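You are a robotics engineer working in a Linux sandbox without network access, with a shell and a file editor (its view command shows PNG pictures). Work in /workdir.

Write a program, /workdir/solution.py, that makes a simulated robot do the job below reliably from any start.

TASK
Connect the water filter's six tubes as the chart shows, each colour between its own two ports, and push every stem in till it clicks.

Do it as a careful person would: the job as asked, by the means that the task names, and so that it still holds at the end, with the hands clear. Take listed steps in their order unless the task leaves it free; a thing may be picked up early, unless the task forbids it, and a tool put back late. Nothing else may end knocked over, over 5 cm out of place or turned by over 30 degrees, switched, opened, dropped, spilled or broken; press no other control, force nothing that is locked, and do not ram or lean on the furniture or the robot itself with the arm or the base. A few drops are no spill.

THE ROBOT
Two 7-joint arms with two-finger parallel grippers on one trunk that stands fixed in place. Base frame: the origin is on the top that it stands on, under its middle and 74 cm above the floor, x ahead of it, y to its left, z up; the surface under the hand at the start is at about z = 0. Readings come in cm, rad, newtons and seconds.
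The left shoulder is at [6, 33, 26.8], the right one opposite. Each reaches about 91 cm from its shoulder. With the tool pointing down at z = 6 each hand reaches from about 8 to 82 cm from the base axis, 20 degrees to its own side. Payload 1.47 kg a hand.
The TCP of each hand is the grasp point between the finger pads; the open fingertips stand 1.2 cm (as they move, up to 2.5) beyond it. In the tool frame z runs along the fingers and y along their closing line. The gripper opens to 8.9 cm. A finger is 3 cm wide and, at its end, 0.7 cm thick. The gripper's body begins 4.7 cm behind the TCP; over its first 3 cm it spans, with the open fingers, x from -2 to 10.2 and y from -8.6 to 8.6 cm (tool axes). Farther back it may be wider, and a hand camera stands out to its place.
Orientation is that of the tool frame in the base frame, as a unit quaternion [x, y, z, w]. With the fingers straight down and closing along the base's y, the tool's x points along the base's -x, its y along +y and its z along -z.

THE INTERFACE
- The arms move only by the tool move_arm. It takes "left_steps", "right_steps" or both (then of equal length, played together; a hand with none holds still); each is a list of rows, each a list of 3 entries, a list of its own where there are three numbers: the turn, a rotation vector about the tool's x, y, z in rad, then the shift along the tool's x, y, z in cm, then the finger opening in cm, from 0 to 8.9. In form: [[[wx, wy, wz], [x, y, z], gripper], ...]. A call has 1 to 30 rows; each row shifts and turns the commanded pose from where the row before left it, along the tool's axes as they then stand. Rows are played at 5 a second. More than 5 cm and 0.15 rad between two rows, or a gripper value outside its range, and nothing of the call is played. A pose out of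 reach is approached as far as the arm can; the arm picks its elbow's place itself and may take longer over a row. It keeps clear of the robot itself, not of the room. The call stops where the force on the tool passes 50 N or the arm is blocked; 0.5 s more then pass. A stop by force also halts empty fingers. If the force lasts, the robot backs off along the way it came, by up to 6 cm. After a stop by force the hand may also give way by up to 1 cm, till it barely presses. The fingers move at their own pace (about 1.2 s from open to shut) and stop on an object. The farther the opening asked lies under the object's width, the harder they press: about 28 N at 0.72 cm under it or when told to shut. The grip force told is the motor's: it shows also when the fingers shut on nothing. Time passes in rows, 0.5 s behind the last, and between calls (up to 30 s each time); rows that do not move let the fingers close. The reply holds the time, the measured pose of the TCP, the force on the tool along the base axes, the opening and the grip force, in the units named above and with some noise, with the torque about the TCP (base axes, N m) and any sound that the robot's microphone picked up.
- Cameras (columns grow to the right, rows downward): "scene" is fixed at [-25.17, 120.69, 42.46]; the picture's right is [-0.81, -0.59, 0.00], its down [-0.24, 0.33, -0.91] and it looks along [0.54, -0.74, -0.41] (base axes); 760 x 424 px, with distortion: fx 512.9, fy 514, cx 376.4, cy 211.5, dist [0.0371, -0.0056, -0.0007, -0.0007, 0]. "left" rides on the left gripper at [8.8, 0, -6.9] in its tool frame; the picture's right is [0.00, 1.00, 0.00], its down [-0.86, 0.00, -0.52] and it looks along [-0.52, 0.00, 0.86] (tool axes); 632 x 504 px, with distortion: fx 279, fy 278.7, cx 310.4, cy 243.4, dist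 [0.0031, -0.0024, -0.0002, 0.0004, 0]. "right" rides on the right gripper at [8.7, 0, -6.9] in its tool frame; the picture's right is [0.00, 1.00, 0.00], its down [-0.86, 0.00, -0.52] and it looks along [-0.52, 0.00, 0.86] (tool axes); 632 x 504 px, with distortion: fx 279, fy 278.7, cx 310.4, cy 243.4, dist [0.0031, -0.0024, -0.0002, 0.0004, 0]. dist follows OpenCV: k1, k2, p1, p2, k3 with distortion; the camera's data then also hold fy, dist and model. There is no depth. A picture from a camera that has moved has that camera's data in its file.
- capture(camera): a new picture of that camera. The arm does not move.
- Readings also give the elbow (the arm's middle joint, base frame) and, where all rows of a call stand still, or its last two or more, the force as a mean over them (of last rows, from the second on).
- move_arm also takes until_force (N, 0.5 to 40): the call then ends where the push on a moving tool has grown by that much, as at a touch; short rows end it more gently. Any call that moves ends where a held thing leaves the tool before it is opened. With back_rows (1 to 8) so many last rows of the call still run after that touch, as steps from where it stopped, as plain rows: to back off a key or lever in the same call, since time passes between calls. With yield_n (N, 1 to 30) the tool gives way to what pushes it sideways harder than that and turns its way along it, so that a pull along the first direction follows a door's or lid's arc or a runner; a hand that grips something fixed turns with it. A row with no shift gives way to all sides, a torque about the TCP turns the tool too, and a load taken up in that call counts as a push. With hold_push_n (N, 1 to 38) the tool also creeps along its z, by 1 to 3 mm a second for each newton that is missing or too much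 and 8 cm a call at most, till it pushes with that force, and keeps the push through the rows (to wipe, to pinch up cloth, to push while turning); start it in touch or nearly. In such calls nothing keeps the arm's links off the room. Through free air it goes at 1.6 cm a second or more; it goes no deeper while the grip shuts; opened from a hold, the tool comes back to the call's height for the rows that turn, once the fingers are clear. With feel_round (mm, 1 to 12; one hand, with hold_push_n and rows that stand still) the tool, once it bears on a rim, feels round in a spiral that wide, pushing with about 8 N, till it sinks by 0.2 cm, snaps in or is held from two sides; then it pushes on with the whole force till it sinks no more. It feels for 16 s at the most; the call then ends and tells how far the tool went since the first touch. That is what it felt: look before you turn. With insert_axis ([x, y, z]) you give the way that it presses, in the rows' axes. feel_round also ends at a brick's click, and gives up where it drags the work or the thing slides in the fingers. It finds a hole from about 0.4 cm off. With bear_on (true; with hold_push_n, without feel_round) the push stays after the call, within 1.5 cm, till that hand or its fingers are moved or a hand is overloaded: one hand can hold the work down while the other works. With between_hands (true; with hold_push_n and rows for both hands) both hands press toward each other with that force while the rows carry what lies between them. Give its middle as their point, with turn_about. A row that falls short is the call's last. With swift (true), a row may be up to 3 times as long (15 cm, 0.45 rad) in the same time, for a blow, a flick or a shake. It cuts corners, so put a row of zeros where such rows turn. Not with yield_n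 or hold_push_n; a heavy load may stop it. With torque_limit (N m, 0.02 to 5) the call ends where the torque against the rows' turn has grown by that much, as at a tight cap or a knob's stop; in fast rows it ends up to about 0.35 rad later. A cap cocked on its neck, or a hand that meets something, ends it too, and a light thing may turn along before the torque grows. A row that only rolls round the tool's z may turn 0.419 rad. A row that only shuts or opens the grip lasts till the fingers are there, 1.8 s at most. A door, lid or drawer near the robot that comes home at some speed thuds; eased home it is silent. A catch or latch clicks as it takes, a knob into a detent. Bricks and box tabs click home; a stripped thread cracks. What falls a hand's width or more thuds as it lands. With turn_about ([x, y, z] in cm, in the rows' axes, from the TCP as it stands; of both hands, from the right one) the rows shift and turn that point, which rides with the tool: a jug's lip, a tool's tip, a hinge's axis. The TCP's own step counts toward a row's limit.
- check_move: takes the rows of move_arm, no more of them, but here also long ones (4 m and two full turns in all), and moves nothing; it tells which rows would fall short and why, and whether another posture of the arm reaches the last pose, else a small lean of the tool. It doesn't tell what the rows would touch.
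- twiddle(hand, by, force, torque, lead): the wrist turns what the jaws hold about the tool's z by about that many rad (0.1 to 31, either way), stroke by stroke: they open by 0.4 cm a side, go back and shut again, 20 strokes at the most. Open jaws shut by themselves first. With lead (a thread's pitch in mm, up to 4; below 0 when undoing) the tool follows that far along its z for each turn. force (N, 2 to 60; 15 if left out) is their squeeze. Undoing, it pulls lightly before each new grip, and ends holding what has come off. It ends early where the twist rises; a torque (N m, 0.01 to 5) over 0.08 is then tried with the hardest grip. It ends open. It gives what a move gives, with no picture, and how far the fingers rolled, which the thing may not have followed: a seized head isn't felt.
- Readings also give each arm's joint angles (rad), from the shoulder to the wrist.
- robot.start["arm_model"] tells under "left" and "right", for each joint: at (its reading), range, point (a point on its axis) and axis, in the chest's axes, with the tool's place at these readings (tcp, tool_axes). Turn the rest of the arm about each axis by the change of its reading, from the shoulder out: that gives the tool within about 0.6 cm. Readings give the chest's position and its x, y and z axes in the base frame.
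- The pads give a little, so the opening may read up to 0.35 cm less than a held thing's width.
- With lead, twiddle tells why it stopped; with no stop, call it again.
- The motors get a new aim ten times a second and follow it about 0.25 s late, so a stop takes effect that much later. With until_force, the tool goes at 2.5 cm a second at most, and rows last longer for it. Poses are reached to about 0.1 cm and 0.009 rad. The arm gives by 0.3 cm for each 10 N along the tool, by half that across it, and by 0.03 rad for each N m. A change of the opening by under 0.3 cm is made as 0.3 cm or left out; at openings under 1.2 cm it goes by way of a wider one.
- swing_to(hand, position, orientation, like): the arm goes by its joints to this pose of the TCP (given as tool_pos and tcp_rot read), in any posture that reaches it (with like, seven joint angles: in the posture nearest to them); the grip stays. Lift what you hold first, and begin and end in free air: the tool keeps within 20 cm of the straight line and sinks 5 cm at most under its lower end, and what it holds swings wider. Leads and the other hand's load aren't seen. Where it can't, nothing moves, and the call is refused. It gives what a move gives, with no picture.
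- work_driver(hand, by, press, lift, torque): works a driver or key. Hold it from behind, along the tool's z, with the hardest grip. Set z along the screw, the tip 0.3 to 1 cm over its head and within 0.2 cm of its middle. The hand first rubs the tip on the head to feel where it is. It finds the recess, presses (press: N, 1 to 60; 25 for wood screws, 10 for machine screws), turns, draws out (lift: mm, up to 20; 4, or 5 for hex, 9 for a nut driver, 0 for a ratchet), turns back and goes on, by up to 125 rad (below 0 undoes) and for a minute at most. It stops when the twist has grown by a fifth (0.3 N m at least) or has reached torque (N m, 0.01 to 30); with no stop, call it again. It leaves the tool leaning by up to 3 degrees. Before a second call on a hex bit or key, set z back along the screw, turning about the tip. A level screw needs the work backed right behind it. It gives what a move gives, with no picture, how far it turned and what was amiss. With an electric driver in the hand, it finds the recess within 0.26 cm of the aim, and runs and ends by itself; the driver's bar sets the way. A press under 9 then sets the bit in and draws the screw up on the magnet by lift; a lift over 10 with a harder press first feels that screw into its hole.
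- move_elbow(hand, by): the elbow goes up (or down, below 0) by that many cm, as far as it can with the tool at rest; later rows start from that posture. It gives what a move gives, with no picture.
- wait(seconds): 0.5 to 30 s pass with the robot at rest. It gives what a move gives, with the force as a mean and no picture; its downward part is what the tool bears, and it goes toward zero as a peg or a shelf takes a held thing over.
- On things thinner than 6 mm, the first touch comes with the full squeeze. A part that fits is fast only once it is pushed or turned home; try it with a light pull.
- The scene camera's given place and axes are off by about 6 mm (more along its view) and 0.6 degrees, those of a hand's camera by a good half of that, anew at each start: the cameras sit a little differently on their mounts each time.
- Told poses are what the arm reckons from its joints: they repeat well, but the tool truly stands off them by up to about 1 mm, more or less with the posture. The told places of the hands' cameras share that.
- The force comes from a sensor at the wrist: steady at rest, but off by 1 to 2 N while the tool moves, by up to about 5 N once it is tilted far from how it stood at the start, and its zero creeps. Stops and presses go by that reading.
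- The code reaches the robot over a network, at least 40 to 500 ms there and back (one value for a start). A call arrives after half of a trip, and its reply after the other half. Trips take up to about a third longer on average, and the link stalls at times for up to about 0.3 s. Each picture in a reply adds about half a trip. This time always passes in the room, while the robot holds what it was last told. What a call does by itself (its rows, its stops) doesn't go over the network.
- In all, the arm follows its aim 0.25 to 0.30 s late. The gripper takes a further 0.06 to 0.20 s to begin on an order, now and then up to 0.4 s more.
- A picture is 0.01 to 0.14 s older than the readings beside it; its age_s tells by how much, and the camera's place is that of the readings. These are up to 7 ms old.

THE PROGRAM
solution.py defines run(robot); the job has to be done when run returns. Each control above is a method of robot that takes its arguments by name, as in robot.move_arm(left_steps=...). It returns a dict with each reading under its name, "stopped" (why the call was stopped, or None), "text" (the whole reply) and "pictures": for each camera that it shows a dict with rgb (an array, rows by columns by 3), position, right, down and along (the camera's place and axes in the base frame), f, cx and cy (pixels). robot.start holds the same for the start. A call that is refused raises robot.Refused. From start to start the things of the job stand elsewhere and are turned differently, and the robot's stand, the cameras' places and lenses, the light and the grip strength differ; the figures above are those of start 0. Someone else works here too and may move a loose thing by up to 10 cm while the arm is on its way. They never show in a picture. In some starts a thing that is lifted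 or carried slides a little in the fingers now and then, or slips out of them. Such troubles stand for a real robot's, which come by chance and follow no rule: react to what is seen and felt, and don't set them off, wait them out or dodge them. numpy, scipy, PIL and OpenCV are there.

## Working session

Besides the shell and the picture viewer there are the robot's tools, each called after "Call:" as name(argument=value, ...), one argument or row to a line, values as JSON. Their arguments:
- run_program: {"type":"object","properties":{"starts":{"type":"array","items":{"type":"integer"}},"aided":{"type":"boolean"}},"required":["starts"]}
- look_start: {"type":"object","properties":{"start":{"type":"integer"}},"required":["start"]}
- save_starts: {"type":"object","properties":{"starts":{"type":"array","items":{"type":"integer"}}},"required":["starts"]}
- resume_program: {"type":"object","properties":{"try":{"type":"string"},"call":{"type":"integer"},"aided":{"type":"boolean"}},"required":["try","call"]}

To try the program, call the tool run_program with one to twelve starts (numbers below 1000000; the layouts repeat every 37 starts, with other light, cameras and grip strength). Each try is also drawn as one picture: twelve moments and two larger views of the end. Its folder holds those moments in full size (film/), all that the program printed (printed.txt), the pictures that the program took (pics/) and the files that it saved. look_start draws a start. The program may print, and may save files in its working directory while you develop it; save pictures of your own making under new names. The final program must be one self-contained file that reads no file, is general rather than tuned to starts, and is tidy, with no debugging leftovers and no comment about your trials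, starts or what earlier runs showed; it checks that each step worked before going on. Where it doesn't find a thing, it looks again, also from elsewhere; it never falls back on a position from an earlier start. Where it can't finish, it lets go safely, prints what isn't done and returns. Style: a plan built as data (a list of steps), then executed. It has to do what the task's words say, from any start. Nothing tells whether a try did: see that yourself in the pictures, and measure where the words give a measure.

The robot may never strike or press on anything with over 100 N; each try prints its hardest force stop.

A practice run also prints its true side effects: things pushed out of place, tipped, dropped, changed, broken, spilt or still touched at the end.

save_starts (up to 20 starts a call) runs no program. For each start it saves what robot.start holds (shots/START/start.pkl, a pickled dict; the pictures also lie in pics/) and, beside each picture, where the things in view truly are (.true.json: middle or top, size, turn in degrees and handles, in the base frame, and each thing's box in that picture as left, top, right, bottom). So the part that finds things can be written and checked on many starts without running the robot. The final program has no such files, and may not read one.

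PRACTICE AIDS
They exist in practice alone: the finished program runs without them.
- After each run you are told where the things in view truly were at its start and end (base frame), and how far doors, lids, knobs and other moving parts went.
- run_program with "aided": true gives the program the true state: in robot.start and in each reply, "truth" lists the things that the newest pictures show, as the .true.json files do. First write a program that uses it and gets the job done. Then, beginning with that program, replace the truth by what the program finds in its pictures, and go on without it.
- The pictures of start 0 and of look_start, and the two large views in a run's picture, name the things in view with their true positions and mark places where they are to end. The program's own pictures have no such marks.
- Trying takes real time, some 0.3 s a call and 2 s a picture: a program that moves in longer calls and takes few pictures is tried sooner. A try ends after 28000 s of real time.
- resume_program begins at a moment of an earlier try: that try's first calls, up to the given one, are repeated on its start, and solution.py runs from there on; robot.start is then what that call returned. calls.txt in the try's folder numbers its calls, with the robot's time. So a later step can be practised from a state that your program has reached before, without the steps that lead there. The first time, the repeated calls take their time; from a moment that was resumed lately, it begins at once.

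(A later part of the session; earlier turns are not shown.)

```bash
cd /workdir; cat src/a_head.py src/k_push.py src/i_arm.py
```

```text
"""Connects the six tubes of the water filter with the left hand.

Lengths are in cm, angles in rad and forces in N. A pose is a 4 x 4 matrix in the base frame.
A plug's frame has its origin at the stem's tip and its z along the stem, outward.
"""
from collections import Counter, namedtuple
from contextlib import suppress
from itertools import islice

import cv2
import numpy as np
from scipy import ndimage
from scipy.optimize import least_squares
from scipy.spatial import cKDTree
from scipy.spatial.transform import Rotation as Rot

# The chart: each tube's colour and its two ports, in the order in which they are connected.
CHART = [
    ("green", "membrane in", "carbon out"),
    ("white", "polisher out", "faucet"),
    ("blue", "membrane pure", "polisher in"),
    ("black", "membrane waste", "drain"),
    ("yellow", "sediment out", "carbon in"),
    ("red", "sediment in", "supply"),
]

# The board's ports in its own frame: x toward the chart, y toward the supply.
PORTS = {
    "supply": (3.0, 20.5), "faucet": (-4.0, -20.5), "drain": (6.0, -20.5),
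    "sediment in": (-8.6, 12.5), "sediment out": (8.6, 12.5),
    "carbon out": (-8.6, 5.0), "carbon in": (8.6, 5.0),
    "membrane in": (-8.6, -3.8), "membrane waste": (8.6, -1.7), "membrane pure": (8.6, -5.9),
    "polisher in": (-8.6, -12.6), "polisher out": (8.6, -12.6),
}
CARTRIDGES = [(12.5, 2.65), (5.0, 2.65), (-3.8, 3.2), (-12.6, 2.65)]  # y and radius
CARTRIDGE_HALF = 6.85
BOARD_HALF, BOARD_TOP, PORT_TOP, POST_RADIUS, BORE_RADIUS = (12.5, 25.0), 1.1, 6.25, 0.9, 0.345
CHART_WIDTH, CHART_HEIGHT, CHART_LEAN = 42.0, 30.4, np.radians(29.6)
STEM, PLUG, STEM_RADIUS, SLEEVE_RADIUS, TUBE_RADIUS = 1.6, 4.4, 0.32, 0.7, 0.32
LENGTHS = {"red": 22, "yellow": 18, "green": 18, "blue": 26, "black": 26, "white": 22}
STANDS_UP = 20  # a shorter tube carries its own weight
UP = np.array([0.0, 0.0, 1.0])


class Trouble(Exception):
    """A step did not work."""


# ---------------------------------------------------------------- geometry

def unit(v):
    v = np.asarray(v, float)
    return v / np.maximum(np.linalg.norm(v, axis=-1, keepdims=True), 1e-9)


def heading(angle):
    """The level direction at this angle from the base's x."""
    return np.stack([np.cos(angle), np.sin(angle), np.zeros_like(angle)], -1)


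def rotation(vectors):
    return Rot.from_rotvec(np.reshape(vectors, (-1, 3))).as_matrix().reshape(np.shape(vectors) + (3,))


def spin_between(a, b):
    """The rotation vectors, in the base frame, that turn the frames a to the frames b."""
    R = b[..., :3, :3] @ np.swapaxes(a[..., :3, :3], -1, -2)
    return Rot.from_matrix(R.reshape(-1, 3, 3)).as_rotvec().reshape(R.shape[:-1])


def norm(v):
    return np.linalg.norm(v, axis=-1)


def pose(R, p):
    R, p = np.asarray(R, float), np.asarray(p, float)
    T = np.zeros(np.broadcast_shapes(R.shape[:-2], p.shape[:-1]) + (4, 4))
    T[..., :3, :3], T[..., :3, 3], T[..., 3, 3] = R, p, 1
    return T


def frame(origin, z, x):
    """The pose with this z and with its x as near to the given one as can be."""
    z = unit(z)
    y = unit(np.cross(z, x))
    return pose(np.stack(np.broadcast_arrays(np.cross(y, z), y, z), -1), origin)


def shifted(T, v):
    return pose(T[..., :3, :3], T[..., :3, 3] + v)


def place(T, points):
    """Points given in the frames T, in the base frame."""
    return points @ np.swapaxes(T[..., :3, :3], -1, -2) + T[..., None, :3, 3]


def angle_between(a, b):
    return np.arccos(np.clip((unit(a) * unit(b)).sum(-1), -1, 1))


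def across(direction):
    """Two directions square to the given one and to each other."""
    direction = np.asarray(direction, float)
    other = np.where(np.abs(direction[..., 2:]) < 0.9, UP, [1.0, 0.0, 0.0])
    first = unit(np.cross(direction, other))
    return first, np.cross(direction, first)


def to_segment(p, a, b):
    """Distance of the points p from the line piece a-b."""
    ab = b - a
    t = np.clip(((p - a) * ab).sum(-1) / (ab * ab).sum(-1), 0, 1)
    return np.linalg.norm(p - a - t[..., None] * ab, axis=-1)


def to_box(p, low, high):
    """Distance of the points p from a box, below zero inside it."""
    out = np.maximum(np.asarray(low) - p, p - np.asarray(high))
    return np.linalg.norm(np.maximum(out, 0), axis=-1) + np.minimum(out.max(-1), 0)


def rear(plugs):
    return plugs[..., :3, 3] - PLUG * plugs[..., :3, 2]


def resampled(line, step):
    """The same line with its points evenly spaced, about a step apart."""
    along = np.r_[0, np.cumsum(np.linalg.norm(np.diff(line, axis=0), axis=1))]
    at = np.linspace(0, along[-1], max(2, int(round(along[-1] / step)) + 1))
    return np.stack([np.interp(at, along, column) for column in line.T], 1)


# ---------------------------------------------------------------- putting a held plug into its port

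CAUGHT, ENTERED = 0.42, 0.65  # how deep a stem is that sticks in the bore's mouth, and one that is surely in it


class Search:
    """Where the bore may be, as reckoned for the tip, from how deep the stem got at each touch."""

    def __init__(self, middle, spread):
        xy, z = np.arange(-1.0, 1.01, 0.04), np.arange(-0.6, 0.61, 0.05)
        self.cells = np.stack(np.meshgrid(xy, xy, z, indexing="ij"), -1)
        distance = np.einsum("...i,ij,...j", self.cells - middle, np.linalg.inv(spread), self.cells - middle)
        self.odds = (1 + distance / 5) ** -4

    def best(self):
        chance = ndimage.gaussian_filter(self.odds.sum(2), 1.5)
        i, j = np.unravel_index(chance.argmax(), chance.shape)
        near = self.odds[max(i - 2, 0):i + 3, max(j - 2, 0):j + 3].sum((0, 1))
        return np.r_[self.cells[i, j, 0, :2], near @ self.cells[0, 0, :, 2] / near.sum()]

    def touched(self, tip):
        """Takes in a touch that ended with the tip here, outside the bore."""
        miss = norm(self.cells[..., :2] - tip[:2])
        sunk = np.interp(miss, [0.06, 0.2], [0.15, 0.0])
        fits = np.exp(-0.5 * ((self.cells[..., 2] - sunk - tip[2]) / (0.035 + 0.3 * sunk)) ** 2) + 0.01
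        self.odds *= fits * np.interp(miss, [0.05, 0.13, 0.95, 1.2], [0.05, 1, 1, 0.05])
        self.odds = ndimage.gaussian_filter(self.odds / self.odds.sum(), (0.4, 0.4, 0.3))


def give(tool, force):
    """How far the arm gives under a force."""
    return 0.015 * (force + tool[:3, 2] * (tool[:3, 2] @ force))


class Seating:
    """Puts the plug in the fingers into the port under it. Heights count from the port's top."""

    def __init__(self, arm, port, hold):
        self.arm, self.port, self.hold = arm, port, hold
        self.unloaded, self.gap = arm.force, arm.width

    tip = property(lambda self: (self.arm.pose @ self.hold)[:3, 3] - self.port)
    load = property(lambda self: self.arm.force - self.unloaded)

    def check_grip(self):
        if self.arm.width < self.gap - 0.075:
            raise Trouble("the plug is slipping out of the fingers")

    def push_on(self, more, farther):
        """One step down, by so much more force and so much farther, that also eases the force from the side."""
        aside = self.load * [1, 1, 0]
        aside *= 1.2 * min(1, 6 / max(norm(aside), 1))
        self.arm.nudge(give(self.arm.aim, aside - more * UP) - farther * UP, 0.16, rest=2)
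        return self.load

    def push_in(self, rim):
        """Pushes the stem on till it is home or goes no farther. Tells whether it clicked, and its depth."""
        arm = self.arm
        arm.sounds, force, depth = "", np.zeros(3), 0
        for _ in range(24):
            if force[2] < 4:
                force = self.push_on(0, 0.26 if depth > 0.6 else 0.18)
            else:
                force = self.push_on(6 if norm(force[:2]) < 2.5 else 1.5, 0.04)
            depth = rim - self.tip[2]
            note("  push %.2f" % depth, force, arm.sounds.strip(), arm.width)
            clicked = "snap" in arm.sounds or "click" in arm.sounds
            if clicked or force[2] > (8.5 if depth < ENTERED else 36) or depth > STEM + 0.9:
                break
            if depth > STEM - 0.25 and force[2] < 2:
                raise Trouble("the stem went down beside the port")
            self.check_grip()
        firm = np.clip(force[2] + 6, 16, 34)
        for _ in range(3):
            if clicked and force[2] < firm:
                force = self.push_on(5, 0.04)
                note("  more %.2f" % (rim - self.tip[2]), force)
        arm.nudge(give(arm.aim, UP * max(0, force[2] - 2)), 0.3, rest=2)
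        return clicked, depth

    def straighten(self, rim):
        """Tilts a plug that sticks askew one way and the other, and pushes again. Tells what push_in tells."""
        arm = self.arm
        side, pivot = (arm.pose @ self.hold)[:3, :2].T
        askew = -np.sign(self.tip @ side)
        for tilt in (-0.11 * askew, 0.22 * askew):
            arm.nudge(UP * max(0, rim - 0.7 - self.tip[2]), 0.3)
            R = rotation(tilt * pivot)
            arm.glide([pose(R, self.port - R @ self.port) @ arm.aim], 0.3, 0.04, rest=2)
            note("  tilt", tilt, self.load)
            clicked, depth = self.push_in(rim)
            if clicked or depth > STEM + 0.9:
                break
        return clicked, depth

    def seat(self, offset):
        """Touches the port lightly, here and there, till the stem sinks in, and pushes it home.

        The search begins at the offset from where the port should be. Tells the offset at which the stem went in.
        """
        arm, level = self.arm, self.arm.aim
        side, start = (level @ self.hold)[:3, [0, 3]].T
        search = Search(offset, 0.08 ** 2 * np.eye(3) + 0.12 ** 2 * np.outer(side, side))
        for _ in range(12):
            guess = search.best()
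            above = shifted(level, self.port + guess + 0.35 * UP - start)
            arm.glide([shifted(arm.aim, UP * max(0, above[2, 3] - arm.aim[2, 3])), above], 0.5, rest=1)
            miss = (above - arm.pose)[:3, 3] * [1, 1, 0]
            arm.nudge(0.6 * miss - 1.3 * UP, 0.05, until_force=4.5)
            tip = self.tip
            note("  probe", guess, "->", tip, arm.force)
            self.check_grip()
            if tip[2] < guess[2] - 0.18:
                arm.rest()
                clicked, depth = self.push_in(guess[2])
                if not clicked and CAUGHT < depth < STEM + 0.9:
                    clicked, depth = self.straighten(guess[2])
                if clicked:
                    return tip * [1, 1, 0]
                if depth > ENTERED:
                    raise Trouble("the stem did not click")
            search.touched(tip)
        raise Trouble("the bore was not found")
# ---------------------------------------------------------------- moving the arm

def tool_pose(reply, hand="left"):
    return pose(Rot.from_quat(reply[hand + "_tcp_rot"]).as_matrix(), reply[hand + "_tool_pos"])


def rows_through(start, poses, width, stride, turn=0.12):
    """Rows for move_arm that go straight from pose to pose, stride cm at most each."""
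    rows = []
    for goal in poses:
        spin = Rot.from_matrix(start[:3, :3].T @ goal[:3, :3]).as_rotvec()
        way = goal[:3, 3] - start[:3, 3]
        n = max(1, int(np.ceil(max(np.linalg.norm(way) / stride, np.linalg.norm(spin) / turn))))
        rows += [[(spin / n).tolist(), (way @ start[:3, :3] @ rotation(spin * k / n) / n).tolist(), width]
                 for k in range(n)]
        start = goal
    return rows


class Arm:
    """The left arm, its gripper and its camera."""

    def __init__(self, robot):
        self.robot, self.reply = robot, robot.start
        self.kinematics = Kinematics(robot.start)
        self.aim = self.pose
        self.opening = float(np.clip(self.reply["left_width"], 0, 8.9))
        self.mount = np.linalg.inv(self.pose) @ camera_pose(robot.start["pictures"]["left"])
        self.correction, self.white, self.view = np.eye(4), 1, None
        self.sounds = ""

    pose = property(lambda self: tool_pose(self.reply))
    joints = property(lambda self: np.array(self.reply["left_joint angles"]))
    width = property(lambda self: self.reply["left_width"])
    force = property(lambda self: np.array(self.reply.get("left_mean force", self.reply["left_wrist_force"])))

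    def call(self, name, **arguments):
        self.reply = getattr(self.robot, name)(**arguments)
        self.sounds += " " + str(self.reply.get("heard", ""))
        return self.reply["stopped"]

    def still(self, n):
        return [[[0, 0, 0], [0, 0, 0], self.opening]] * n

    def glide(self, poses, stride=3.0, turn=0.12, rest=0, **options):
        """Moves straight through the poses. Tells whether it came to the last without a stop."""
        rows = rows_through(self.aim, poses, self.opening, stride, turn) + self.still(rest)
        for first in range(0, len(rows), 30):
            if self.call("move_arm", left_steps=rows[first:first + 30], **options):
                self.aim = self.pose
                return False
        self.aim = poses[-1]
        if "out of reach" in self.reply["text"]:
            self.aim = self.pose
            return np.linalg.norm(self.pose[:3, 3] - poses[-1][:3, 3]) < 0.3
        return True

    def nudge(self, way, stride=3.0, **options):
        return self.glide([shifted(self.aim, way)], stride, **options)

    def swing(self, q, goal=None, halvings=2):
        """Goes by the joints to a posture, or to the goal pose in a posture like it. Tells whether it got there."""
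        way = self.kinematics.forward(np.linspace(self.joints, q, 13))[0]
        goal, line = way[-1] if goal is None else goal, way[:, :3, 3]
        if to_segment(line, line[0], line[-1] + 1e-6).max() < 16 and line[:, 2].min() > line[[0, -1], 2].min() - 4:
            with suppress(self.robot.Refused):
                stopped = self.call("swing_to", hand="left", position=goal[:3, 3].tolist(),
                                    orientation=Rot.from_matrix(goal[:3, :3]).as_quat().tolist(), like=q.tolist())
                self.aim = self.pose if stopped else goal
                return not stopped
        if halvings:
            return self.swing((self.joints + q) / 2, None, halvings - 1) and self.swing(q, goal, halvings - 1)
        return self.glide([*way[3:-1:3], goal], 4.0, 0.14)

    def grip(self, opening):
        if opening != self.opening or abs(self.width - opening) > 0.3:
            self.opening = opening
            self.call("move_arm", left_steps=self.still(1))

    def rest(self, seconds=0.5):
        self.call("wait", seconds=seconds)

    def look(self, after=0.5):
        self.rest(after)
        picture = self.robot.capture(camera="left")["pictures"]["left"]
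        self.view = View(picture, self.width, self.mount, self.correction, self.white)
        return self.view

    def viewpoint(self, eye, target, foot):
        """Tool poses that put the camera at eye and show the target above the fingers, the picture's foot as given."""
        along = unit(np.subtract(target, eye))
        camera = frame(eye, along, np.cross(foot, along)) @ pose(rotation([-0.28, 0, 0]), np.zeros(3))
        return camera @ np.linalg.inv(self.mount @ self.correction)

    def park_other_hand(self):
        """Takes the right hand up and off to its own side. Tells whether it got there."""
        here, goal = tool_pose(self.reply, "right"), np.array([30, -32, 45])
        high = shifted(here, [-4, -4, max(0, 40 - here[2, 3])])
        self.call("move_arm", right_steps=rows_through(here, [high, pose(here[:3, :3], goal)], 8.9, 4.5))
        return norm(self.reply["right_tool_pos"] - goal) < 4
```

```bash
cd /workdir; cat src/j_grasp.py
```

```text
# ---------------------------------------------------------------- choosing grasps and ways

SHUT, LOOSE, AJAR, WIDE = 1.4, 2.0, 2.6, 4.4  # the fingers' gap on a plug, to leave one, pass over one and see one
SHUT_ON_TUBE = 0.51                           # and their gap on a bare tube
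HOVER = 1.5                                   # the tip's height over a port before it is aimed
STAND_OFF = 6                                 # from how far the hand takes its last look at a plug
JAWS = np.array([(x, 0, z) for x in (-0.8, 0.8) for z in (0.8, -1.2, -3.2)])  # points between the fingers

# A way to take a plug and move it: the plug's poses from where it is on, with the postures for them.
Way = namedtuple("Way", "price hold plugs postures")


def hold_pose(lean, depth, jut):
    """A plug's pose in the tool frame, with its x toward the hand.

    The plug leans from the fingers' line toward the camera, its axis lies depth inside their
    outermost corner, and its sleeve juts out past their foremost one.
    """
    along = np.array([np.sin(lean), 0, np.cos(lean)])
    side = np.sign(lean) * np.array([np.cos(lean), 0, -np.sin(lean)])
    corners = np.array([[-FINGER_HALF, 0, FINGERTIP], [FINGER_HALF, 0, FINGERTIP]])
    tip = along * ((corners @ along).max() + jut + STEM) + side * ((corners @ side).min() + depth)
    return frame(tip, along, side)


# Holds with their prices: for a plug that lies on the table, for one in the air, and just to move one.
# The last ones are for a point of a tube in the air.
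LOW_HOLDS = [(hold_pose(np.radians(lean), 0.6, jut), price + extra)
             for lean, price in ((27, 0), (34, 0.6)) for jut, extra in ((-0.2, 0), (0.15, 1.0))]
AIR_HOLDS = [(hold_pose(np.radians(lean), depth, jut), price + 1.5 * (jut - 0.2))
             for lean, depth, price in ((32, 1.7, 0), (45, 1.6, 0), (60, 1.5, 0.3),
                                        (-50, 1.6, 0.3), (-62, 1.5, 0), (-75, 1.5, 0))
             for jut in (0.2, 0.7)] + [(hold, price + 1.5) for hold, price in LOW_HOLDS[2:]]
MOVING_HOLDS = [(hold_pose(np.radians(side * lean), depth, jut), price)
                for lean, depth, jut, price in ((90, 0.55, -0.1, 0), (65, 0.6, -1.2, 0.3),
                                                (115, 0.6, 1.0, 0.3), (90, 0.2, -0.1, 2))
                for side in (1, -1)]
TUBE_HOLDS = [hold_pose(np.radians(lean), 1.3, -FINGER_HALF - STEM) for lean in (90, -90, 60, -60, 120, -120)]


def about_axis(plug, angles):
    """The plug's frame, turned about its own axis by each of the angles."""
    return plug @ pose(turns(UP, angles), np.zeros(3))


def over_port(port, sides, height):
    """Poses of a plug that points down at a port, with the hand on these sides of it."""
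    return frame(port + UP * height, -UP, heading(sides))


def way_down(port, sides, aside, falls):
    """Poses of a plug from high up to its seat; it starts tilted, so that its tube falls over in these directions."""
    tilted = over_port(port + aside, sides, 27)
    tilted[:, :3, :3] = rotation(0.7 * unit(np.cross(UP, falls))) @ tilted[:, :3, :3]
    return np.stack([tilted, over_port(port + 0.7 * aside, sides, 19), over_port(port + 0.3 * aside, sides, 9),
                     over_port(port, sides, HOVER), over_port(port, sides, -STEM)], 1)


def backed_off(plugs, distance):
    """The plugs' frames, moved toward the side on which the hand is."""
    return shifted(plugs, distance * plugs[..., :3, 0])


def bend_over(starts, goals, outlet, length, lifts, circling, steps=14):
    """Paths for the free plug of a tube that leaves the outlet upward, and the twist that each ends with.

    The tube keeps close to an even arc, whose bend is a level vector as long as the arc's angle. The bend
    goes straight over to the goal's or circles round to it, and the plug rises on the way by the lift.
    """
    t = np.linspace(0, 1, steps + 1)[:, None]

    def blend(pairs):
        return pairs[:, :1] * (1 - t) + pairs[:, 1:] * t

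    def tipped(bends):
        return rotation(np.cross(UP, bends))

    def even_chord(bends):
        return length * np.sinc(norm(bends) / (2 * np.pi))[..., None] * UP

    ends = np.stack([starts, goals], 1)
    chords, along = rear(ends) - outlet, ends[..., :3, 2]
    bearing = np.unwrap(np.arctan2(chords[..., 1], chords[..., 0]))[..., None]
    angle = np.arctan2((along * heading(bearing[..., 0])).sum(-1), along[..., 2])[..., None]
    angle = (angle + np.pi / 2) % (2 * np.pi) - np.pi / 2
    bend = angle * heading(bearing[..., 0])
    bends = np.where(circling[:, None, None], blend(angle) * heading(blend(bearing)[..., 0]), blend(bend))
    rest = np.swapaxes(tipped(bend), -1, -2) @ ends[..., :3, :3]
    twist = spin_between(rest[:, 0], rest[:, 1])
    R = tipped(bends) @ rotation(twist[:, None] * t) @ rest[:, :1]
    uneven = np.einsum("...ji,...j", tipped(bend / 2), chords) - even_chord(bend)
    chord = np.einsum("...ij,...j", tipped(bends / 2), even_chord(bends) + blend(uneven))
    reach = np.minimum(norm(chord), np.maximum(norm(chords[:, :1]), length - 1.5))[..., None]
    chord = reach * unit(chord + lifts[:, None, None] * np.sin(np.pi * t) ** 0.6 * UP)
    return pose(R, outlet + chord + PLUG * R[..., 2]), norm(twist)


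def tangle(outlet, plugs, hold, length):
    """How deep the hand reaches into the course of the tube whose plug it holds at these poses."""
    line = arch(outlet, rear(plugs), plugs[..., :3, 2], length, np.linspace(0.2, 0.9, 9))
    line = place(hold @ np.linalg.inv(plugs), line)
    depth = np.zeros(line.shape[:-1])
    for ball in hand_balls(SHUT):
        depth = np.maximum(depth, ball[3] + TUBE_RADIUS - norm(line - ball[:3]))
    return depth.max(-1)


def tightness(spare, wanted):
    """A price for having less room than wanted."""
    return np.where(spare < 0.03, np.inf, 4 * np.maximum(1 - spare / wanted, 0) ** 2)


def cheapest(ways):
    """The best of these ways, each given with an extra price, or None."""
    priced = [way._replace(price=way.price + extra) for way, extra in ways if way]
    return min(priced, key=lambda way: way.price, default=None)


SKY = np.concatenate([np.cos(rise) * heading(np.linspace(0, 2 * np.pi, n, endpoint=False)) + np.sin(rise) * UP
                      for rise, n in zip(np.radians([90, 76, 62, 47, 32, 16, 0]), (1, 8, 12, 16, 18, 20, 20))])


class Chooser:
    """Picks where to look from, how to take a plug and how to bring it to its place."""

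    def __init__(self, planner):
        self.planner, self.room = planner, planner.room
        self.failed = []

    def again(self, tools):
        """A price for poses of the hand like those that have failed."""
        return sum(4 * (norm(tools[:, :3, 3] - other[:3, 3]) < 2) * (norm(spin_between(other, tools)) < 0.355)
                   for other in self.failed)

    def snared(self, tools):
        """A price for poses of the hand that have a finished tube between the fingers."""
        return 16 * self.room.brushing(place(tools, JAWS), 0.45, self.room.arches()) ** 2

    def grasp_prices(self, plugs, hold, colour):
        """Prices for taking the plug from the x side of each of these frames."""
        tools = np.stack([backed_off(plugs, d) for d in (0, 1.5, 4, STAND_OFF)], 1) @ np.linalg.inv(hold)
        spare = np.minimum(self.planner.hand_room(tools[:, :3], AJAR).min(1), self.planner.hand_room(tools[:, 3], WIDE))
        balls = hand_balls(AJAR)
        middles, others = place(tools, balls[:, :3]), self.room.others(colour)
        fingers = self.room.brushing(middles[..., :FINGER_BALLS, :], balls[:FINGER_BALLS, 3], others)
        body = self.room.brushing(middles[..., FINGER_BALLS:, :], balls[FINGER_BALLS:, 3], self.room.tubes.values())
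        price = tightness(spare, 0.1) + 1.5 * (self.planner.hand_room(tools[:, 0], AJAR, margin=1.2) < 0)
        price += 8 * fingers.max(1) ** 2 + 1.5 * body.max(1)
        return price + self.snared(tools[:, 0]) + self.again(tools[:, 0])

    def seat_prices(self, port, sides, hold, colour, toward):
        """Prices for pushing the plug home with the hand on these sides, its tube bending toward a direction."""
        plugs = np.stack([over_port(self.room.ports[port], sides, h) for h in (-STEM, HOVER)], 1)
        tools = np.concatenate([plugs, backed_off(plugs[:, 1:], 2.5)], 1) @ np.linalg.inv(hold)
        spare = np.minimum(self.planner.hand_room(tools[:, :2], SHUT).min(1),
                           self.planner.hand_room(tools, LOOSE).min(1))
        brushing = self.planner.hand_brushing(tools, AJAR, self.room.others(colour)).max(1)
        facing = heading(sides) @ unit(toward)
        price = tightness(spare, 0.4) + 1.2 * brushing + self.again(tools[:, 0])
        return price + 0.5 * (1 + facing) + 6 * np.maximum(facing, 0) ** 2

    def pick_up(self, colour, plugs, hold, near):
        """The best way to take one of these loose plugs in this hold, or None."""
        rolls = np.radians([0, -7, 7, -14, 14, -30, 30])
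        frames = np.concatenate([about_axis(frame(p[:3, 3], p[:3, 2], UP + 1e-3), rolls) for p in plugs])
        prices = self.grasp_prices(frames, hold, colour) + 8 * (1 - np.cos(np.tile(rolls, len(plugs))))
        rising = shifted(frames[:, None], UP * np.arange(4, 20, 1.5)[:, None]) @ np.linalg.inv(hold)
        prices += 8 * self.planner.hand_brushing(rising, SHUT, self.room.arches()).max(1)
        paths = np.stack([backed_off(frames, STAND_OFF), frames, shifted(frames, UP * 12)], 1)
        for price, k, postures in self.planner.ranked(paths @ np.linalg.inv(hold), prices, near, lead=1):
            return Way(price, hold, paths[k], postures)

    def bring_in(self, colour, port, toward, hold, near):
        """The best way down to a port for the plug of a loose tube, or None.

        The tube is to fall away from the hand and a little toward the chart, clear of the finished ones.
        """
        sides, point = np.radians(np.arange(0, 360, 15)), self.room.ports[port]
        outward = unit((point - self.planner.kinematics.points[0]) * [1, 1, 0])
        falls = 0.3 * self.room.board[:3, 0] - heading(sides)
        paths = np.concatenate([way_down(point, sides, aside * outward, falls) for aside in (0, 12, -10)])
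        tools = paths @ np.linalg.inv(hold)
        prices = (self.seat_prices(port, sides, hold, colour, toward) + np.array([[0], [0.3], [0.6]])).ravel()
        prices += tightness(self.planner.hand_room(tools[:, :3], SHUT).min(1), 2)
        prices += 0.5 * self.planner.hand_brushing(tools[:, :3], SHUT, self.room.others(colour)).max(1)
        for price, k, postures in self.planner.ranked(tools, prices, near, lead=4, batch=12):
            return Way(price, hold, paths[k], postures)

    def first_end(self, colour, plugs, port, toward, near):
        """The best ways to pick a loose tube up and to bring it in to its port, or None."""
        found = []
        for hold, price in LOW_HOLDS:
            taking = self.pick_up(colour, plugs, hold, near)
            bringing = taking and self.bring_in(colour, port, toward, hold, near)
            if bringing:
                found.append((taking._replace(price=taking.price + price), bringing))
        return min(found, key=lambda ways: ways[0].price + ways[1].price, default=None)

    def any_grasp(self, colour, plugs, near):
        """The best way to take a loose tube by a plug just to move it, or None."""
        return cheapest((self.pick_up(colour, plugs, hold, near), price) for hold, price in MOVING_HOLDS)

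    def tube_grasp(self, colour, near):
        """The best way to take a loose tube between its plugs, or None. The tube is reckoned as if it were straight."""
        line, found = self.room.tubes[colour], []
        for k in range(14, len(line) - 14, 4):
            along, from_tip = unit(line[k - 3] - line[k + 3]), 0.5 * k
            point = line[k] + UP * max(0, 0.6 - self.room.distance(line[k, None])[0])
            for lean in (np.pi / 2, -np.pi / 2):
                hold = hold_pose(lean, 0.4, from_tip - FINGER_HALF - STEM)
                way = self.pick_up(colour, [frame(point + from_tip * along, along, UP)], hold, near)
                found.append((way, 3 + 0.03 * abs(k - len(line) / 2)))
        return cheapest(found)

    def lay_down(self, colour, hold, now, near):
        """The best way to lay the held tube down beside the board, or None."""
        length = LENGTHS[colour] + 2 * PLUG
        spots = [(x + way * length / 2, side * y, way) for x in (-8, -2, 4) for side in (-1, 1)
                 for y in (32, 34.5, 37) for way in (-1, 1)]
        plugs = self.room.board @ np.array([frame([x, y, 1], [way, 0, 0], UP) for x, y, way in spots])
        lines = plugs[:, None, :3, 3] - plugs[:, None, :3, 2] * np.linspace(0, length, 30)[:, None]
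        prices = self.grasp_prices(plugs, LOW_HOLDS[0][0], colour) + self.grasp_prices(plugs, hold, colour)
        prices += self.room.brushing(lines, 2.0, self.room.others(colour))
        prices += 0.05 * norm(plugs[:, :3, 3] - now[:3, 3]) + angle_between(plugs[:, :3, 2], now[:3, 2])
        paths = np.stack([shifted(plugs, height * (UP - 0.45 * plugs[:, :3, 2])) for height in (26, 16, 7, 0)], 1)
        for price, k, postures in self.planner.ranked(paths @ np.linalg.inv(hold), prices, near, lead=3, batch=12):
            return Way(price, hold, paths[k], postures)

    def second_end(self, colour, plug, port, first_port, near):
        """The best way to take the free plug and bend it over to its port, or None."""
        angles = np.radians(np.arange(0, 360, 15))
        frames = about_axis(frame(plug[:3, 3], plug[:3, 2], UP + 1e-3), angles)
        outlet, goals = self.room.outlet(first_port), over_port(self.room.ports[port], angles, HOVER)
        toward = self.room.ports[first_port] - self.room.ports[port]
        options = []
        for number, (hold, price) in enumerate(AIR_HOLDS):
            taking = self.reachable(frames @ np.linalg.inv(hold), self.grasp_prices(frames, hold, colour), near)
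            seating = taking and self.reachable(goals @ np.linalg.inv(hold),
                                                self.seat_prices(port, angles, hold, colour, toward), near)
            options += [(price + a + b + 0.04 * lift, number, i, j, lift, circling)
                        for i, a in taking for j, b in seating for lift in (2, 7, 14) for circling in (0, 1)]
        if not options:
            return None
        options = np.array(sorted(options)[:6000])
        prices, (numbers, i, j) = options[:, 0], options[:, 1:4].T.astype(int)
        paths, twist = bend_over(frames[i], goals[j], outlet, LENGTHS[colour], options[:, 4], options[:, 5] > 0)
        sweep = norm(spin_between(paths[:, :-1], paths[:, 1:])).sum(1)
        prices = prices + 0.3 * twist ** 2 + 0.3 * sweep
        some = np.argsort(prices)[:900]
        paths, prices, numbers = paths[some], prices[some], numbers[some]
        holds = np.array([hold for hold, _ in AIR_HOLDS])[numbers, None]
        tangled = tangle(outlet, paths[:, 2::2], holds, LENGTHS[colour])
        prices += 0.6 * tangled.max(1) ** 2
        seated = shifted(paths[:, -1:], -UP * (HOVER + STEM))
        paths = np.concatenate([backed_off(paths[:, :1], STAND_OFF), paths, seated], 1)
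        tools = paths @ np.linalg.inv(holds)
        between, others = tools[:, 2:-2], self.room.others(colour)
        body = paths[:, 2:-2, None, :3, 3] - paths[:, 2:-2, None, :3, 2] * np.array([0.3, 2.3, 4])[:, None]
        prices = prices + tightness(self.planner.hand_room(between, SHUT).min(1), 1.5)
        prices += tightness(self.room.distance(body).min((1, 2)) - 0.4, 1.0)
        prices += 0.6 * self.planner.hand_brushing(between, SHUT, others).max(1)
        prices += 4 * self.room.brushing(body, 0.7, others).max(1)
        for price, k, postures in self.planner.ranked(tools, prices, near, lead=len(tools[0]) - 1):
            note("    twist", twist[some][k], "sweep", sweep[some][k], "lift", options[some][k, 4:], "tangle", tangled[k])
            return Way(price, AIR_HOLDS[numbers[k]][0], paths[k], postures)

    def swing_round(self, colour, port, toward, near):
        """The best way to lift a tube that hangs from a port over the others toward a direction, or None."""
        line, outlet, others = self.room.tubes[colour], self.room.outlet(port), self.room.others(colour)
        now = unit((line[-1] - outlet) * [1, 1, 0])
        angle = np.copysign(np.clip(angle_between(now, toward), 0.4, 1.2), np.cross(now, toward)[2])
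        angles = angle * np.array([0, 0, 0, 0, 1 / 3, 2 / 3, 1, 1, 1, 1])
        tilts = 0.9 * np.array([0, 1 / 3, 2 / 3, 1, 1, 1, 1, 2 / 3, 1 / 3, 0])
        R, half = (turns(UP, angles) @ turns(np.cross(now, UP), share * tilts) for share in (1, 0.5))
        rolls = np.linspace(-1.2, 1.2, 7)
        frames = np.concatenate([about_axis(frame(line[k], line[k + 3] - line[k - 3], UP + 1e-3), rolls)
                                 for k in range(12, len(line) - 17, 3)])
        points = frames[:, :3, 3]
        paths = pose(R @ frames[:, None, :3, :3] @ turns(UP, -angles),
                     outlet + np.einsum("kij,nj->nki", half, points - outlet))
        paths = np.concatenate([backed_off(paths[:, :1], STAND_OFF), paths], 1)
        alone = np.where(self.room.brushing(points[:, None], 1.5, others) > 0, np.inf, 0.2 * norm(points - line[-1]))
        found = []
        for hold in TUBE_HOLDS:
            tools = paths @ np.linalg.inv(hold)
            prices = alone + self.grasp_prices(frames, hold, colour)
            prices += tightness(self.planner.hand_room(tools[:, 2:], LOOSE).min(1), 2)
            prices += self.planner.hand_brushing(tools[:, 2:], LOOSE, others).max(1)
            found += [(Way(price, hold, paths[k], postures), 0)
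                      for price, k, postures in islice(self.planner.ranked(tools, prices, near, lead=1), 1)]
        return cheapest(found)

    def reachable(self, tools, prices, near):
        """Numbers and prices of the tool poses that the arm can take up."""
        some = np.flatnonzero(prices < prices.min() + 8)
        if len(some) == 0:
            return []
        strain = self.planner.postures(tools[some, None], near)[1]
        return [(k, prices[k] + 0.3 * s) for k, s in zip(some, strain) if np.isfinite(s)]

    def viewpoints(self, arm, points, distance, wanted, earlier):
        """Poses and postures that show the points, best first: from about one of the wanted directions,
        and from another than the earlier eyes."""
        target = (points.min(0) + points.max(0)) / 2
        ways = np.r_[wanted, SKY]
        prices = 6 * angle_between(ways[:, None], wanted).min(1) ** 2
        for eye in earlier:
            prices += 15 * np.maximum(0.6 - angle_between(ways, eye - target), 0)
        some = np.argsort(prices)[:40]
        eyes, prices = target + distance * np.r_[ways[some], 1.2 * ways[some]], np.r_[prices[some], prices[some] + 0.8]
        sights = points[:, None] + (eyes[:, None, None] - points[:, None]) * np.linspace(0.1, 0.9, 9)[:, None]
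        prices += 8 * np.mean(self.room.distance(sights).min(2) < 0.2, 1)
        first, second = across(unit(target - eyes))
        roll = np.radians(np.arange(0, 360, 30))[:, None, None]
        tools = arm.viewpoint(eyes, target, np.cos(roll) * first + np.sin(roll) * second).reshape(-1, 4, 4)
        pixels, _ = arm.view.project(place(arm.view.tool @ np.linalg.inv(tools), points))
        prices = np.tile(prices, len(roll)) + 20 * np.mean(~arm.view.shows(pixels, margin=12), 1)
        prices += 0.6 * norm(spin_between(arm.pose, tools))
        some = np.argsort(prices)[:400]
        tools, prices, sights = tools[some], prices[some], sights[some % len(eyes)]
        prices += tightness(self.planner.hand_room(tools, arm.opening) - 1.5, 2)
        prices += 6 * self.planner.hand_brushing(tools, arm.opening + 3, self.room.tubes.values())
        found = [(price + 20 * self.planner.arm_hides(postures[0], sights[k]), k, postures[0]) for price, k, postures
                 in islice(self.planner.ranked(tools[:, None], prices, arm.joints, batch=24), 24)]
        return [(tools[k], q) for _, k, q in sorted(found, key=lambda entry: entry[:2])]
```

```bash
cd /workdir; cat src/e_tubes.py src/d_board.py
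```

```text
# ---------------------------------------------------------------- finding tubes and plugs

UNSEEN = 0.2                              # what a part counts that a picture can't show
SEEN, CLEAR = 0.32, 0.45                  # the scores from which on a plug counts as seen, and as clearly seen
FAINT, LIKELY, CERTAIN = 0.3, 0.46, 0.54  # the like for a whole tube
ROUGH = (0.4, 0.4, 0.4, 0.15, 0.15)       # how far a plug may be from a first guess

# A loose tube: how well it is seen, those of its plugs that are seen, its course and the pictures that show it.
Sighting = namedtuple("Sighting", "merit plugs line views")


def contrast(view, a, b):
    """How unlike the picture is at two sets of pixels, from 0 to 1."""
    difference = np.sqrt(np.square(sample(view.tone, a) - sample(view.tone, b)).sum(-1))
    return difference / (difference + 0.25)


def tube_evidence(view, colour, middles, ways):
    """How much it looks as if a tube passed through these points along these directions."""
    centre, _ = view.project(middles)
    behind, ahead = view.project(middles - 0.4 * ways)[0], view.project(middles + 0.4 * ways)[0]
    normal = unit(ahead - behind)[:, ::-1] * [-1, 1]
    edge = view.project(middles + TUBE_RADIUS * unit(np.cross(ways, middles - view.eye)))[0] - centre
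    edge = normal * np.abs((edge * normal).sum(1, keepdims=True))
    flank = 1.2 * edge + 1.6 * normal
    stands_out = np.sqrt(contrast(view, centre, centre + flank) * contrast(view, centre, centre - flank))
    outlined = (view.edges(centre + edge, normal) + view.edges(centre - edge, normal)) / 2
    evidence = sample(view.likeness(colour), centre) * stands_out * outlined * (1 - contrast(view, behind, ahead))
    return np.where(view.shows(centre), evidence, UNSEEN)


# Points of a plug's outline: place along it, place across it, how far a slanting view moves the point
# along it, the outline's outward normal (along, across), weight, and whether it belongs to the stem.
OUTLINE = np.array(
    [(s, side * STEM_RADIUS, 0, 0, side, 0.7, 1) for s in (-0.25, -0.6, -0.95) for side in (-1, 1)]
    + [(s, side * 0.68, 0, 0, side, 1.0, 0) for s in (-1.9, -2.5, -3.1, -3.75) for side in (-1, 1)]
    + [(s, side * TUBE_RADIUS, 0, 0, side, 0.6, 0) for s in (-4.9, -5.5) for side in (-1, 1)]
    + [(0, side * 0.1, 0.28, 1, 0, 0.7, 1) for side in (-1, 1)]
    + [(-STEM, side * 0.48, 0.48, 1, 0, 1.2, 0) for side in (-1, 1)]
    + [(-4.25, side * 0.53, -0.3, -0.7, side * 0.7, 0.6, 0) for side in (-1, 1)])


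def plug_outline(view, tips, ways, blur):
    """For each point of the plugs' outlines: its pixel, one well inside, and how clear an edge is seen there."""
    along, aside, slant, out_along, out_aside = OUTLINE.T[:5, :, None]
    rays = unit(tips - 2.2 * ways - view.eye)
    sides, facing = unit(np.cross(ways, rays))[:, None], (ways * rays).sum(1)[:, None, None]
    axis = tips[:, None] + (along + slant * np.abs(facing)) * ways[:, None]
    outline, depth = view.project(axis + aside * sides)
    forward = np.cross(rays[:, None], sides)
    normal = unit(view.project(axis + aside * sides + 0.1 * (out_along * forward + out_aside * sides))[0] - outline)
    inner = outline - normal * np.minimum(blur, 0.3 * view.focus[0] / depth)[..., None]
    deep = view.project(axis + 0.4 * aside * sides - 0.35 * out_along * ways[:, None])[0]
    return outline, deep, np.sqrt(contrast(view, inner, outline + blur * normal)) * view.edges(outline, normal)


def plug_evidence(view, colour, tips, ways, blur):
    """How well the picture shows plugs with these tips and directions, judged blur pixels off their outline."""
    outline, deep, edges = plug_outline(view, tips, ways, blur)
    weight, stem = OUTLINE.T[5:]
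    like = np.where(stem, sample(view.likeness("stem"), deep), sample(view.likeness(colour), deep))
    return np.where(view.shows(outline), (0.15 + 0.85 * like) * edges, UNSEEN) @ weight / weight.sum()


def plug_score(views, colour, tips, ways, blur):
    """The evidence of all the pictures, the near ones counting more; it is nothing under the table."""
    seen = [np.log(0.05 + plug_evidence(view, colour, tips, ways, blur)) for view in views]
    seen = np.exp(np.average(seen, 0, [1 / norm(view.eye - tips.mean(0)) for view in views])) - 0.05
    heights = tips[:, 2:] - ways[:, 2:] * [STEM, PLUG] - SLEEVE_RADIUS
    return seen - np.interp(heights, (-2, -0.05, 0, 2), (0.5, 0, 0, 0.015)).sum(1)


def fit_plug(views, colour, plug, reach, rounds=14, count=160):
    """The best plug frame near the given one, and its score.

    reach tells how far to look: along the frame's three axes, then in tilts toward its x and its y.
    """
    random = np.random.default_rng(0)
    mean, spread = np.zeros(5), np.diag(np.square(reach))
    for blur in np.geomspace(2.6, 1.1, rounds):
        tried = random.multivariate_normal(mean, spread, count, method="cholesky")
        tried[0] = mean
        ways = unit(np.c_[tried[:, 3:], np.ones(count)]) @ plug[:3, :3].T
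        tips = place(plug, tried[:, :3] - 2.5 * UP) + 2.5 * ways
        scores = plug_score(views, colour, tips, ways, blur)
        best = tried[np.argsort(0.002 * np.square(tried / reach).sum(1) - scores)[:count // 8]]
        spread = 0.3 * spread + 0.7 * (best - mean).T @ (best - mean) / len(best) + 1e-9 * np.eye(5)
        mean = best.mean(0)
    return frame(tips[0], ways[0], plug[:3, 0]), scores[0]


def shown_by(view, colour, plug):
    """How well one picture shows a plug at this frame."""
    return plug_evidence(view, colour, plug[None, :3, 3], plug[None, :3, 2], 1.4)[0]


def apart(view, a, b):
    """How far apart the sleeves of two plugs are, across the line of sight."""
    a, b = (plug[:3, 3] - 3 * plug[:3, 2] - view.eye for plug in (a, b))
    return angle_between(a, b) * norm(a)


def slide_in_fingers(view, hold):
    """How far the held plug is seen to have slid forward along its axis."""
    plug, tried = view.tool @ hold, level_grid((-1.5, -0.1), (1.2, 0.1), 0.05, 0).reshape(-1, 3)[:, ::-1]
    edges = plug_outline(view, place(plug, tried), np.tile(plug[:3, 2], (len(tried), 1)), 1.4)[2]
    clear_of_pads = np.abs(OUTLINE[:, 1]) < 0.6
    scores = np.average(edges, 1, OUTLINE[:, 5] * clear_of_pads) - 0.05 * np.abs(tried[:, 2])
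    return tried[scores.argmax(), 2] if scores.max() > 0.42 else 0.0


def trace(views, colour, room, start, way, length, sag=0.0, beam=220):
    """The likeliest courses of a tube from a point on, best first, and how well each is seen."""
    bends = np.array([(0, 0)] + [(r * np.cos(a), r * np.sin(a)) for r, shift in ((0.11, 0), (0.25, 0.5), (0.45, 0))
                                 for a in (np.arange(6) + shift) * np.pi / 3])
    lines, ways, totals = start[None, None], way[None], np.zeros(1)
    for _ in range(int(round(length))):
        first, second = across(ways)
        new = unit(ways[:, None] + bends[:, :1] * first[:, None] + bends[:, 1:] * second[:, None]).reshape(-1, 3)
        parent = np.repeat(np.arange(len(ways)), len(bends))
        points = lines[parent, -1] + new * length / round(length)
        seen = np.mean([np.log(0.08 + tube_evidence(view, colour, points, new)) for view in views], 0)
        total = totals[parent] + seen - 5 * np.tile((bends ** 2).sum(1), len(ways)) - sag * points[:, 2]
        order = np.argsort(-total)[:4 * beam]
        total[order] += 2 * np.clip(room.distance(points[order]) - 0.1, -1, 0)
        order = order[np.argsort(-total[order])]
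        cells = np.round(points[order] / 0.3 + new[order]) @ [1, 1e3, 1e6]
        keep = order[np.sort(np.unique(cells, return_index=True)[1])[:beam]]
        lines, ways, totals = np.concatenate([lines[parent[keep]], points[keep, None]], 1), new[keep], total[keep]
    return lines, np.exp(totals / round(length))


def plug_at_end(views, colour, lines, seen):
    """The plug that ends one of these courses of a tube: its frame, its score and the course."""
    ways = unit(lines[:, -1] - lines[:, -3])
    slides = np.arange(-1.2, 1.3, 0.4)
    tips = lines[:, -1, None] + (PLUG - 2.0 + slides[:, None]) * ways[:, None]
    scores = plug_score(views, colour, tips.reshape(-1, 3), np.repeat(ways, len(slides), 0), 2.2)
    scores = scores.reshape(len(lines), -1)
    i, j = np.unravel_index((scores * seen[:, None] ** 2).argmax(), scores.shape)
    plug, score = fit_plug(views, colour, frame(tips[i, j], ways[i], across(ways[i])[0]), ROUGH)
    return plug, score, np.r_[lines[i, :-2], np.linspace(rear(plug), plug[:3, 3], 5)], seen[i]


def plug_candidates(views, colour, room):
    """Rough frames of what may be a plug of this colour, best first."""
    blobs = []
    for view in views:
        like, scale = view.likeness(colour), view.focus[0] / view.eye[2]
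        inner, outer = (cv2.GaussianBlur(like, (0, 0), size * scale) for size in (0.5, 1.3))
        blobs.append((inner - outer) * view.open)
    middles, heights = [], np.r_[0.7, np.arange(1.3, 15, 0.5)]
    for view, blob in zip(views, blobs):
        rows, columns = np.nonzero((blob == ndimage.maximum_filter(blob, 7)) & (blob > 0.17))
        if len(rows):
            rays = view.rays(np.c_[columns, rows])
            points = view.eye + rays[:, None] * ((heights - view.eye[2]) / np.minimum(rays[:, 2:], -0.2))[..., None]
            pixels = [other.project(points)[0] for other in views]
            agree = np.mean([np.where(v.shows(p), sample(b, p), 0.1) for v, b, p in zip(views, blobs, pixels)], 0)
            agree = agree - 0.004 * heights - (room.distance(points) < 0.2)
            best = agree.argmax(1)
            middles += [(agree[k, h], *points[k, h]) for k, h in enumerate(best) if agree[k, h] > 0.1]
    if not middles:
        return []
    middles = np.array(sorted(middles, reverse=True)[:40])[:, 1:]
    ways = unit(np.concatenate([heading(np.radians(np.arange(0, 360, step))) + rise * UP
                                for rise, step in ((0, 12), (0.5, 20), (-0.5, 20), (1.3, 30), (-1.3, 30))]))
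    tips = middles[:, None] + 3.0 * ways
    scores = plug_score(views, colour, tips.reshape(-1, 3), np.tile(ways, (len(middles), 1)), 2.2)
    scores = scores.reshape(len(middles), -1)
    found = []
    for i in np.argsort(-scores.max(1)):
        j = scores[i].argmax()
        if all(np.linalg.norm(tips[i, j] - other[:3, 3]) > 2 for other in found):
            found.append(frame(tips[i, j], ways[j], UP))
    return found


def reversed_plug(plug):
    """The plug with its sleeve in the same place and its stem at the other end."""
    return frame(plug[:3, 3] - (PLUG + STEM) * plug[:3, 2], -plug[:3, 2], plug[:3, 0])


def find_tube(views, colour, room):
    """The best sighting of a loose tube; it has no plugs if there is none."""

    def far_end(plug):
        courses = trace(views, colour, room, rear(plug), -plug[:3, 2], LENGTHS[colour] + 1.6, sag=0.02, beam=120)
        return plug_at_end(views, colour, *courses)

    fits = [fit_plug(views, colour, guess, ROUGH, rounds=10, count=96)
            for rough in plug_candidates(views, colour, room)[:6] for guess in (rough, reversed_plug(rough))]
    best = Sighting(FAINT, [], None, views)
    for plug, score in sorted(fits, key=lambda fit: -fit[1])[:6]:
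        if score < SEEN or best.merit > CERTAIN:
            break
        other, other_score, line, seen = far_end(plug)
        if other_score > score + 0.08:
            plug, score = other, other_score
            other, other_score, line, seen = far_end(plug)
        merit = (score * max(other_score, UNSEEN) * seen ** 2) ** 0.25
        note("    candidate", colour, plug, score, other_score, seen, merit)
        if merit > best.merit:
            plugs = [room.settled(p) for p, s in ((plug, score), (other, other_score)) if s > max(SEEN, 0.7 * score)]
            best = Sighting(merit, plugs, resampled(np.r_[[plug[:3, 3]], line], 0.5), views)
    return best


def sits_home(views, colour, port):
    """Whether the pictures show neither the port's empty bore nor a plug that stands proud of it."""
    heights = np.r_[np.arange(-0.3, 0.35, 0.1), np.arange(0.6, STEM, 0.1)]
    tips, sleeve = port + UP * (heights[:, None] - STEM), OUTLINE[:, 5] * (1 - OUTLINE[:, 6])
    scores = np.zeros(len(heights))
    for view in views:
        _, deep, edges = plug_outline(view, tips, np.tile(-UP, (len(tips), 1)), 1.4)
        scores += np.average(sample(view.likeness(colour), deep) * edges * view.shows(deep), 1, sleeve)
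    proud = scores[heights > 0.5].max() > 1.15 * scores[heights < 0.5].max()
    return not proud and all(find_bore(view, port, 0.3) is None for view in views)


# ---------------------------------------------------------------- finding the board

def bore_likeness(view, grid):
    """How much each point of a level grid looks like the middle of an empty port."""
    step = grid[1, 0, 0] - grid[0, 0, 0]
    pixels, _ = view.project(grid)
    grey = sample(view.rgb.mean(2), pixels)
    n = int(round(0.68 / step))
    radius = np.hypot(*np.mgrid[-n:n + 1, -n:n + 1]) * step
    disc = (radius <= 0.68).astype(np.float32)
    disc /= disc.sum()
    ideal = ndimage.gaussian_filter(np.clip((radius - BORE_RADIUS) / step + 0.5, 0, 1), 0.06 / step)
    ideal = (ideal - (ideal * disc).sum()).astype(np.float32)
    mean = cv2.filter2D(grey, -1, disc)
    spread = np.maximum(cv2.filter2D(grey * grey, -1, disc) - mean * mean, 0) + 9
    likeness = cv2.filter2D(grey, -1, ideal * disc) / np.sqrt(spread * (ideal * ideal * disc).sum())
    return likeness * view.shows(pixels)


def board_pose(x, y, z, yaw):
    return pose(rotation(UP * yaw), [x, y, z])


def port_points(board):
    return place(board, np.array([(x, y, PORT_TOP) for x, y in PORTS.values()]))


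def find_board(view):
    """The board's rough pose from one picture that shows all of it."""
    step, layout = 0.1, np.array(list(PORTS.values()))
    grid = level_grid((5, 5), (60, 90), step, PORT_TOP)
    likeness = ndimage.maximum_filter(np.clip(bore_likeness(view, grid), 0, 1) ** 2, 5)
    best = (0, None)
    for yaw in np.radians(np.arange(-25, 25, 0.5)):
        offsets = np.round(layout @ rotation(UP * yaw)[:2, :2].T / step).astype(int)
        total = sum(np.roll(likeness, -offset, (0, 1)) for offset in offsets)
        i, j = np.unravel_index(total.argmax(), total.shape)
        if total[i, j] > best[0]:
            best = (total[i, j], (*grid[i, j, :2], 0, yaw))
    if best[0] < 5.5:
        raise Trouble("the board is not seen")
    note("board", best[0])
    return np.array(best[1])


def find_bore(view, port, reach):
    """The pixel of a port's middle, looked for within reach of where it should be, or None."""
    step, margin = 0.05, 14
    grid = level_grid(port - reach - margin * step, port + reach + margin * step, step, port[2])
    likeness = bore_likeness(view, grid)[margin:-margin, margin:-margin]
    i, j = np.unravel_index(likeness.argmax(), likeness.shape)
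    if likeness[i, j] < 0.85 or min(i, j) < 1 or max(i, j) > min(likeness.shape) - 2:
        return None
    finer = [(a - c) / (2 * (a - 2 * b + c)) for a, b, c in (likeness[i - 1:i + 2, j], likeness[i, j - 1:j + 2])]
    return view.project(grid[i + margin, j + margin] + step * np.array([*finer, 0]))[0]


def calibrate(views, rough):
    """The board's pose and the camera's true seat on the hand, from the ports as seen from several sides."""
    values = np.r_[rough, np.zeros(6)]

    def apply(values):
        correction = pose(rotation(values[7:]), values[4:7])
        for view in views:
            view.correct(correction)
        return board_pose(*values[:4]), correction

    def misses(values):
        ports = port_points(apply(values)[0])
        seen = [view.project(ports[k])[0] - pixel for view, k, pixel in sightings]
        return np.concatenate(seen + [values[2:3] / 0.1, values[4:7] / 1.0, values[7:] / 0.03])

    for reach in (1.5, 0.4):
        ports = port_points(apply(values)[0])
        sightings = [(view, k, find_bore(view, port, reach)) for view in views for k, port in enumerate(ports)]
        sightings = [s for s in sightings if s[2] is not None]
        if len(sightings) < 4 * len(views):
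            raise Trouble("too few ports are seen")
        fit = least_squares(misses, values, loss="cauchy", f_scale=reach + 0.1, x_scale="jac")
        values = fit.x
    if np.median(np.abs(fit.fun)) > 0.6:
        raise Trouble("the pictures of the ports do not agree")
    return apply(values)




def chart_pose(x, y, yaw):
    """The chart's frame: at the middle of its foot, x up its face and z out of it."""
    lean = rotation([0, CHART_LEAN - np.pi / 2, 0])
    return pose(turns(UP, yaw) @ lean, np.stack([x, y, np.full_like(x, 0.6)], -1))


def find_chart(view, board):
    """The pose of the chart's stand beyond the board, from its pale outline against the table."""
    pale = 1 - np.clip((view.rgb[..., 0] - view.rgb[..., 2]) / (view.rgb[..., 0] + 10) / 0.3, 0, 1)
    half = CHART_WIDTH / 2
    edge = [(0, y, 0) for y in np.linspace(-half, half, 24)] + [(x, y, 0) for y in (-half, half) for x in range(1, 13)]
    inward = [(1, 0, 0)] * 24 + [(0, 1, 0)] * 12 + [(0, -1, 0)] * 12
    best = np.r_[place(board, np.array([[16, 0, 0]]))[0, :2], 0]
    for reach, steps in (((5, 12, 0.2), (26, 41, 17)), ((0.6, 1.0, 0.03), (9, 9, 9))):
        tried = best + np.stack(np.meshgrid(*[np.linspace(-r, r, n) for r, n in zip(reach, steps)]), -1).reshape(-1, 3)
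        charts = chart_pose(*tried.T)
        inside, outside = [view.project(place(charts, edge + way * np.array(inward)))[0] for way in (0.5, -0.6)]
        scores = ((sample(pale, inside) - sample(pale, outside)) * view.shows(inside) * view.shows(outside)).sum(1)
        best = tried[scores.argmax()]
    note("chart", scores.max(), best)
    if scores.max() < 10:
        raise Trouble("the chart's stand is not seen")
    return chart_pose(*best)


def white_of(view, board):
    """The camera's colour cast, from the bare metal of the board."""
    bare = np.array([(x, y, BOARD_TOP) for x in range(-11, 12) for y in (-24, -23, 23, 24)])
    pixels, _ = view.project(place(board, bare))
    grey = np.median(sample(view.rgb, pixels)[view.shows(pixels)], 0)
    return grey / grey[1]
```

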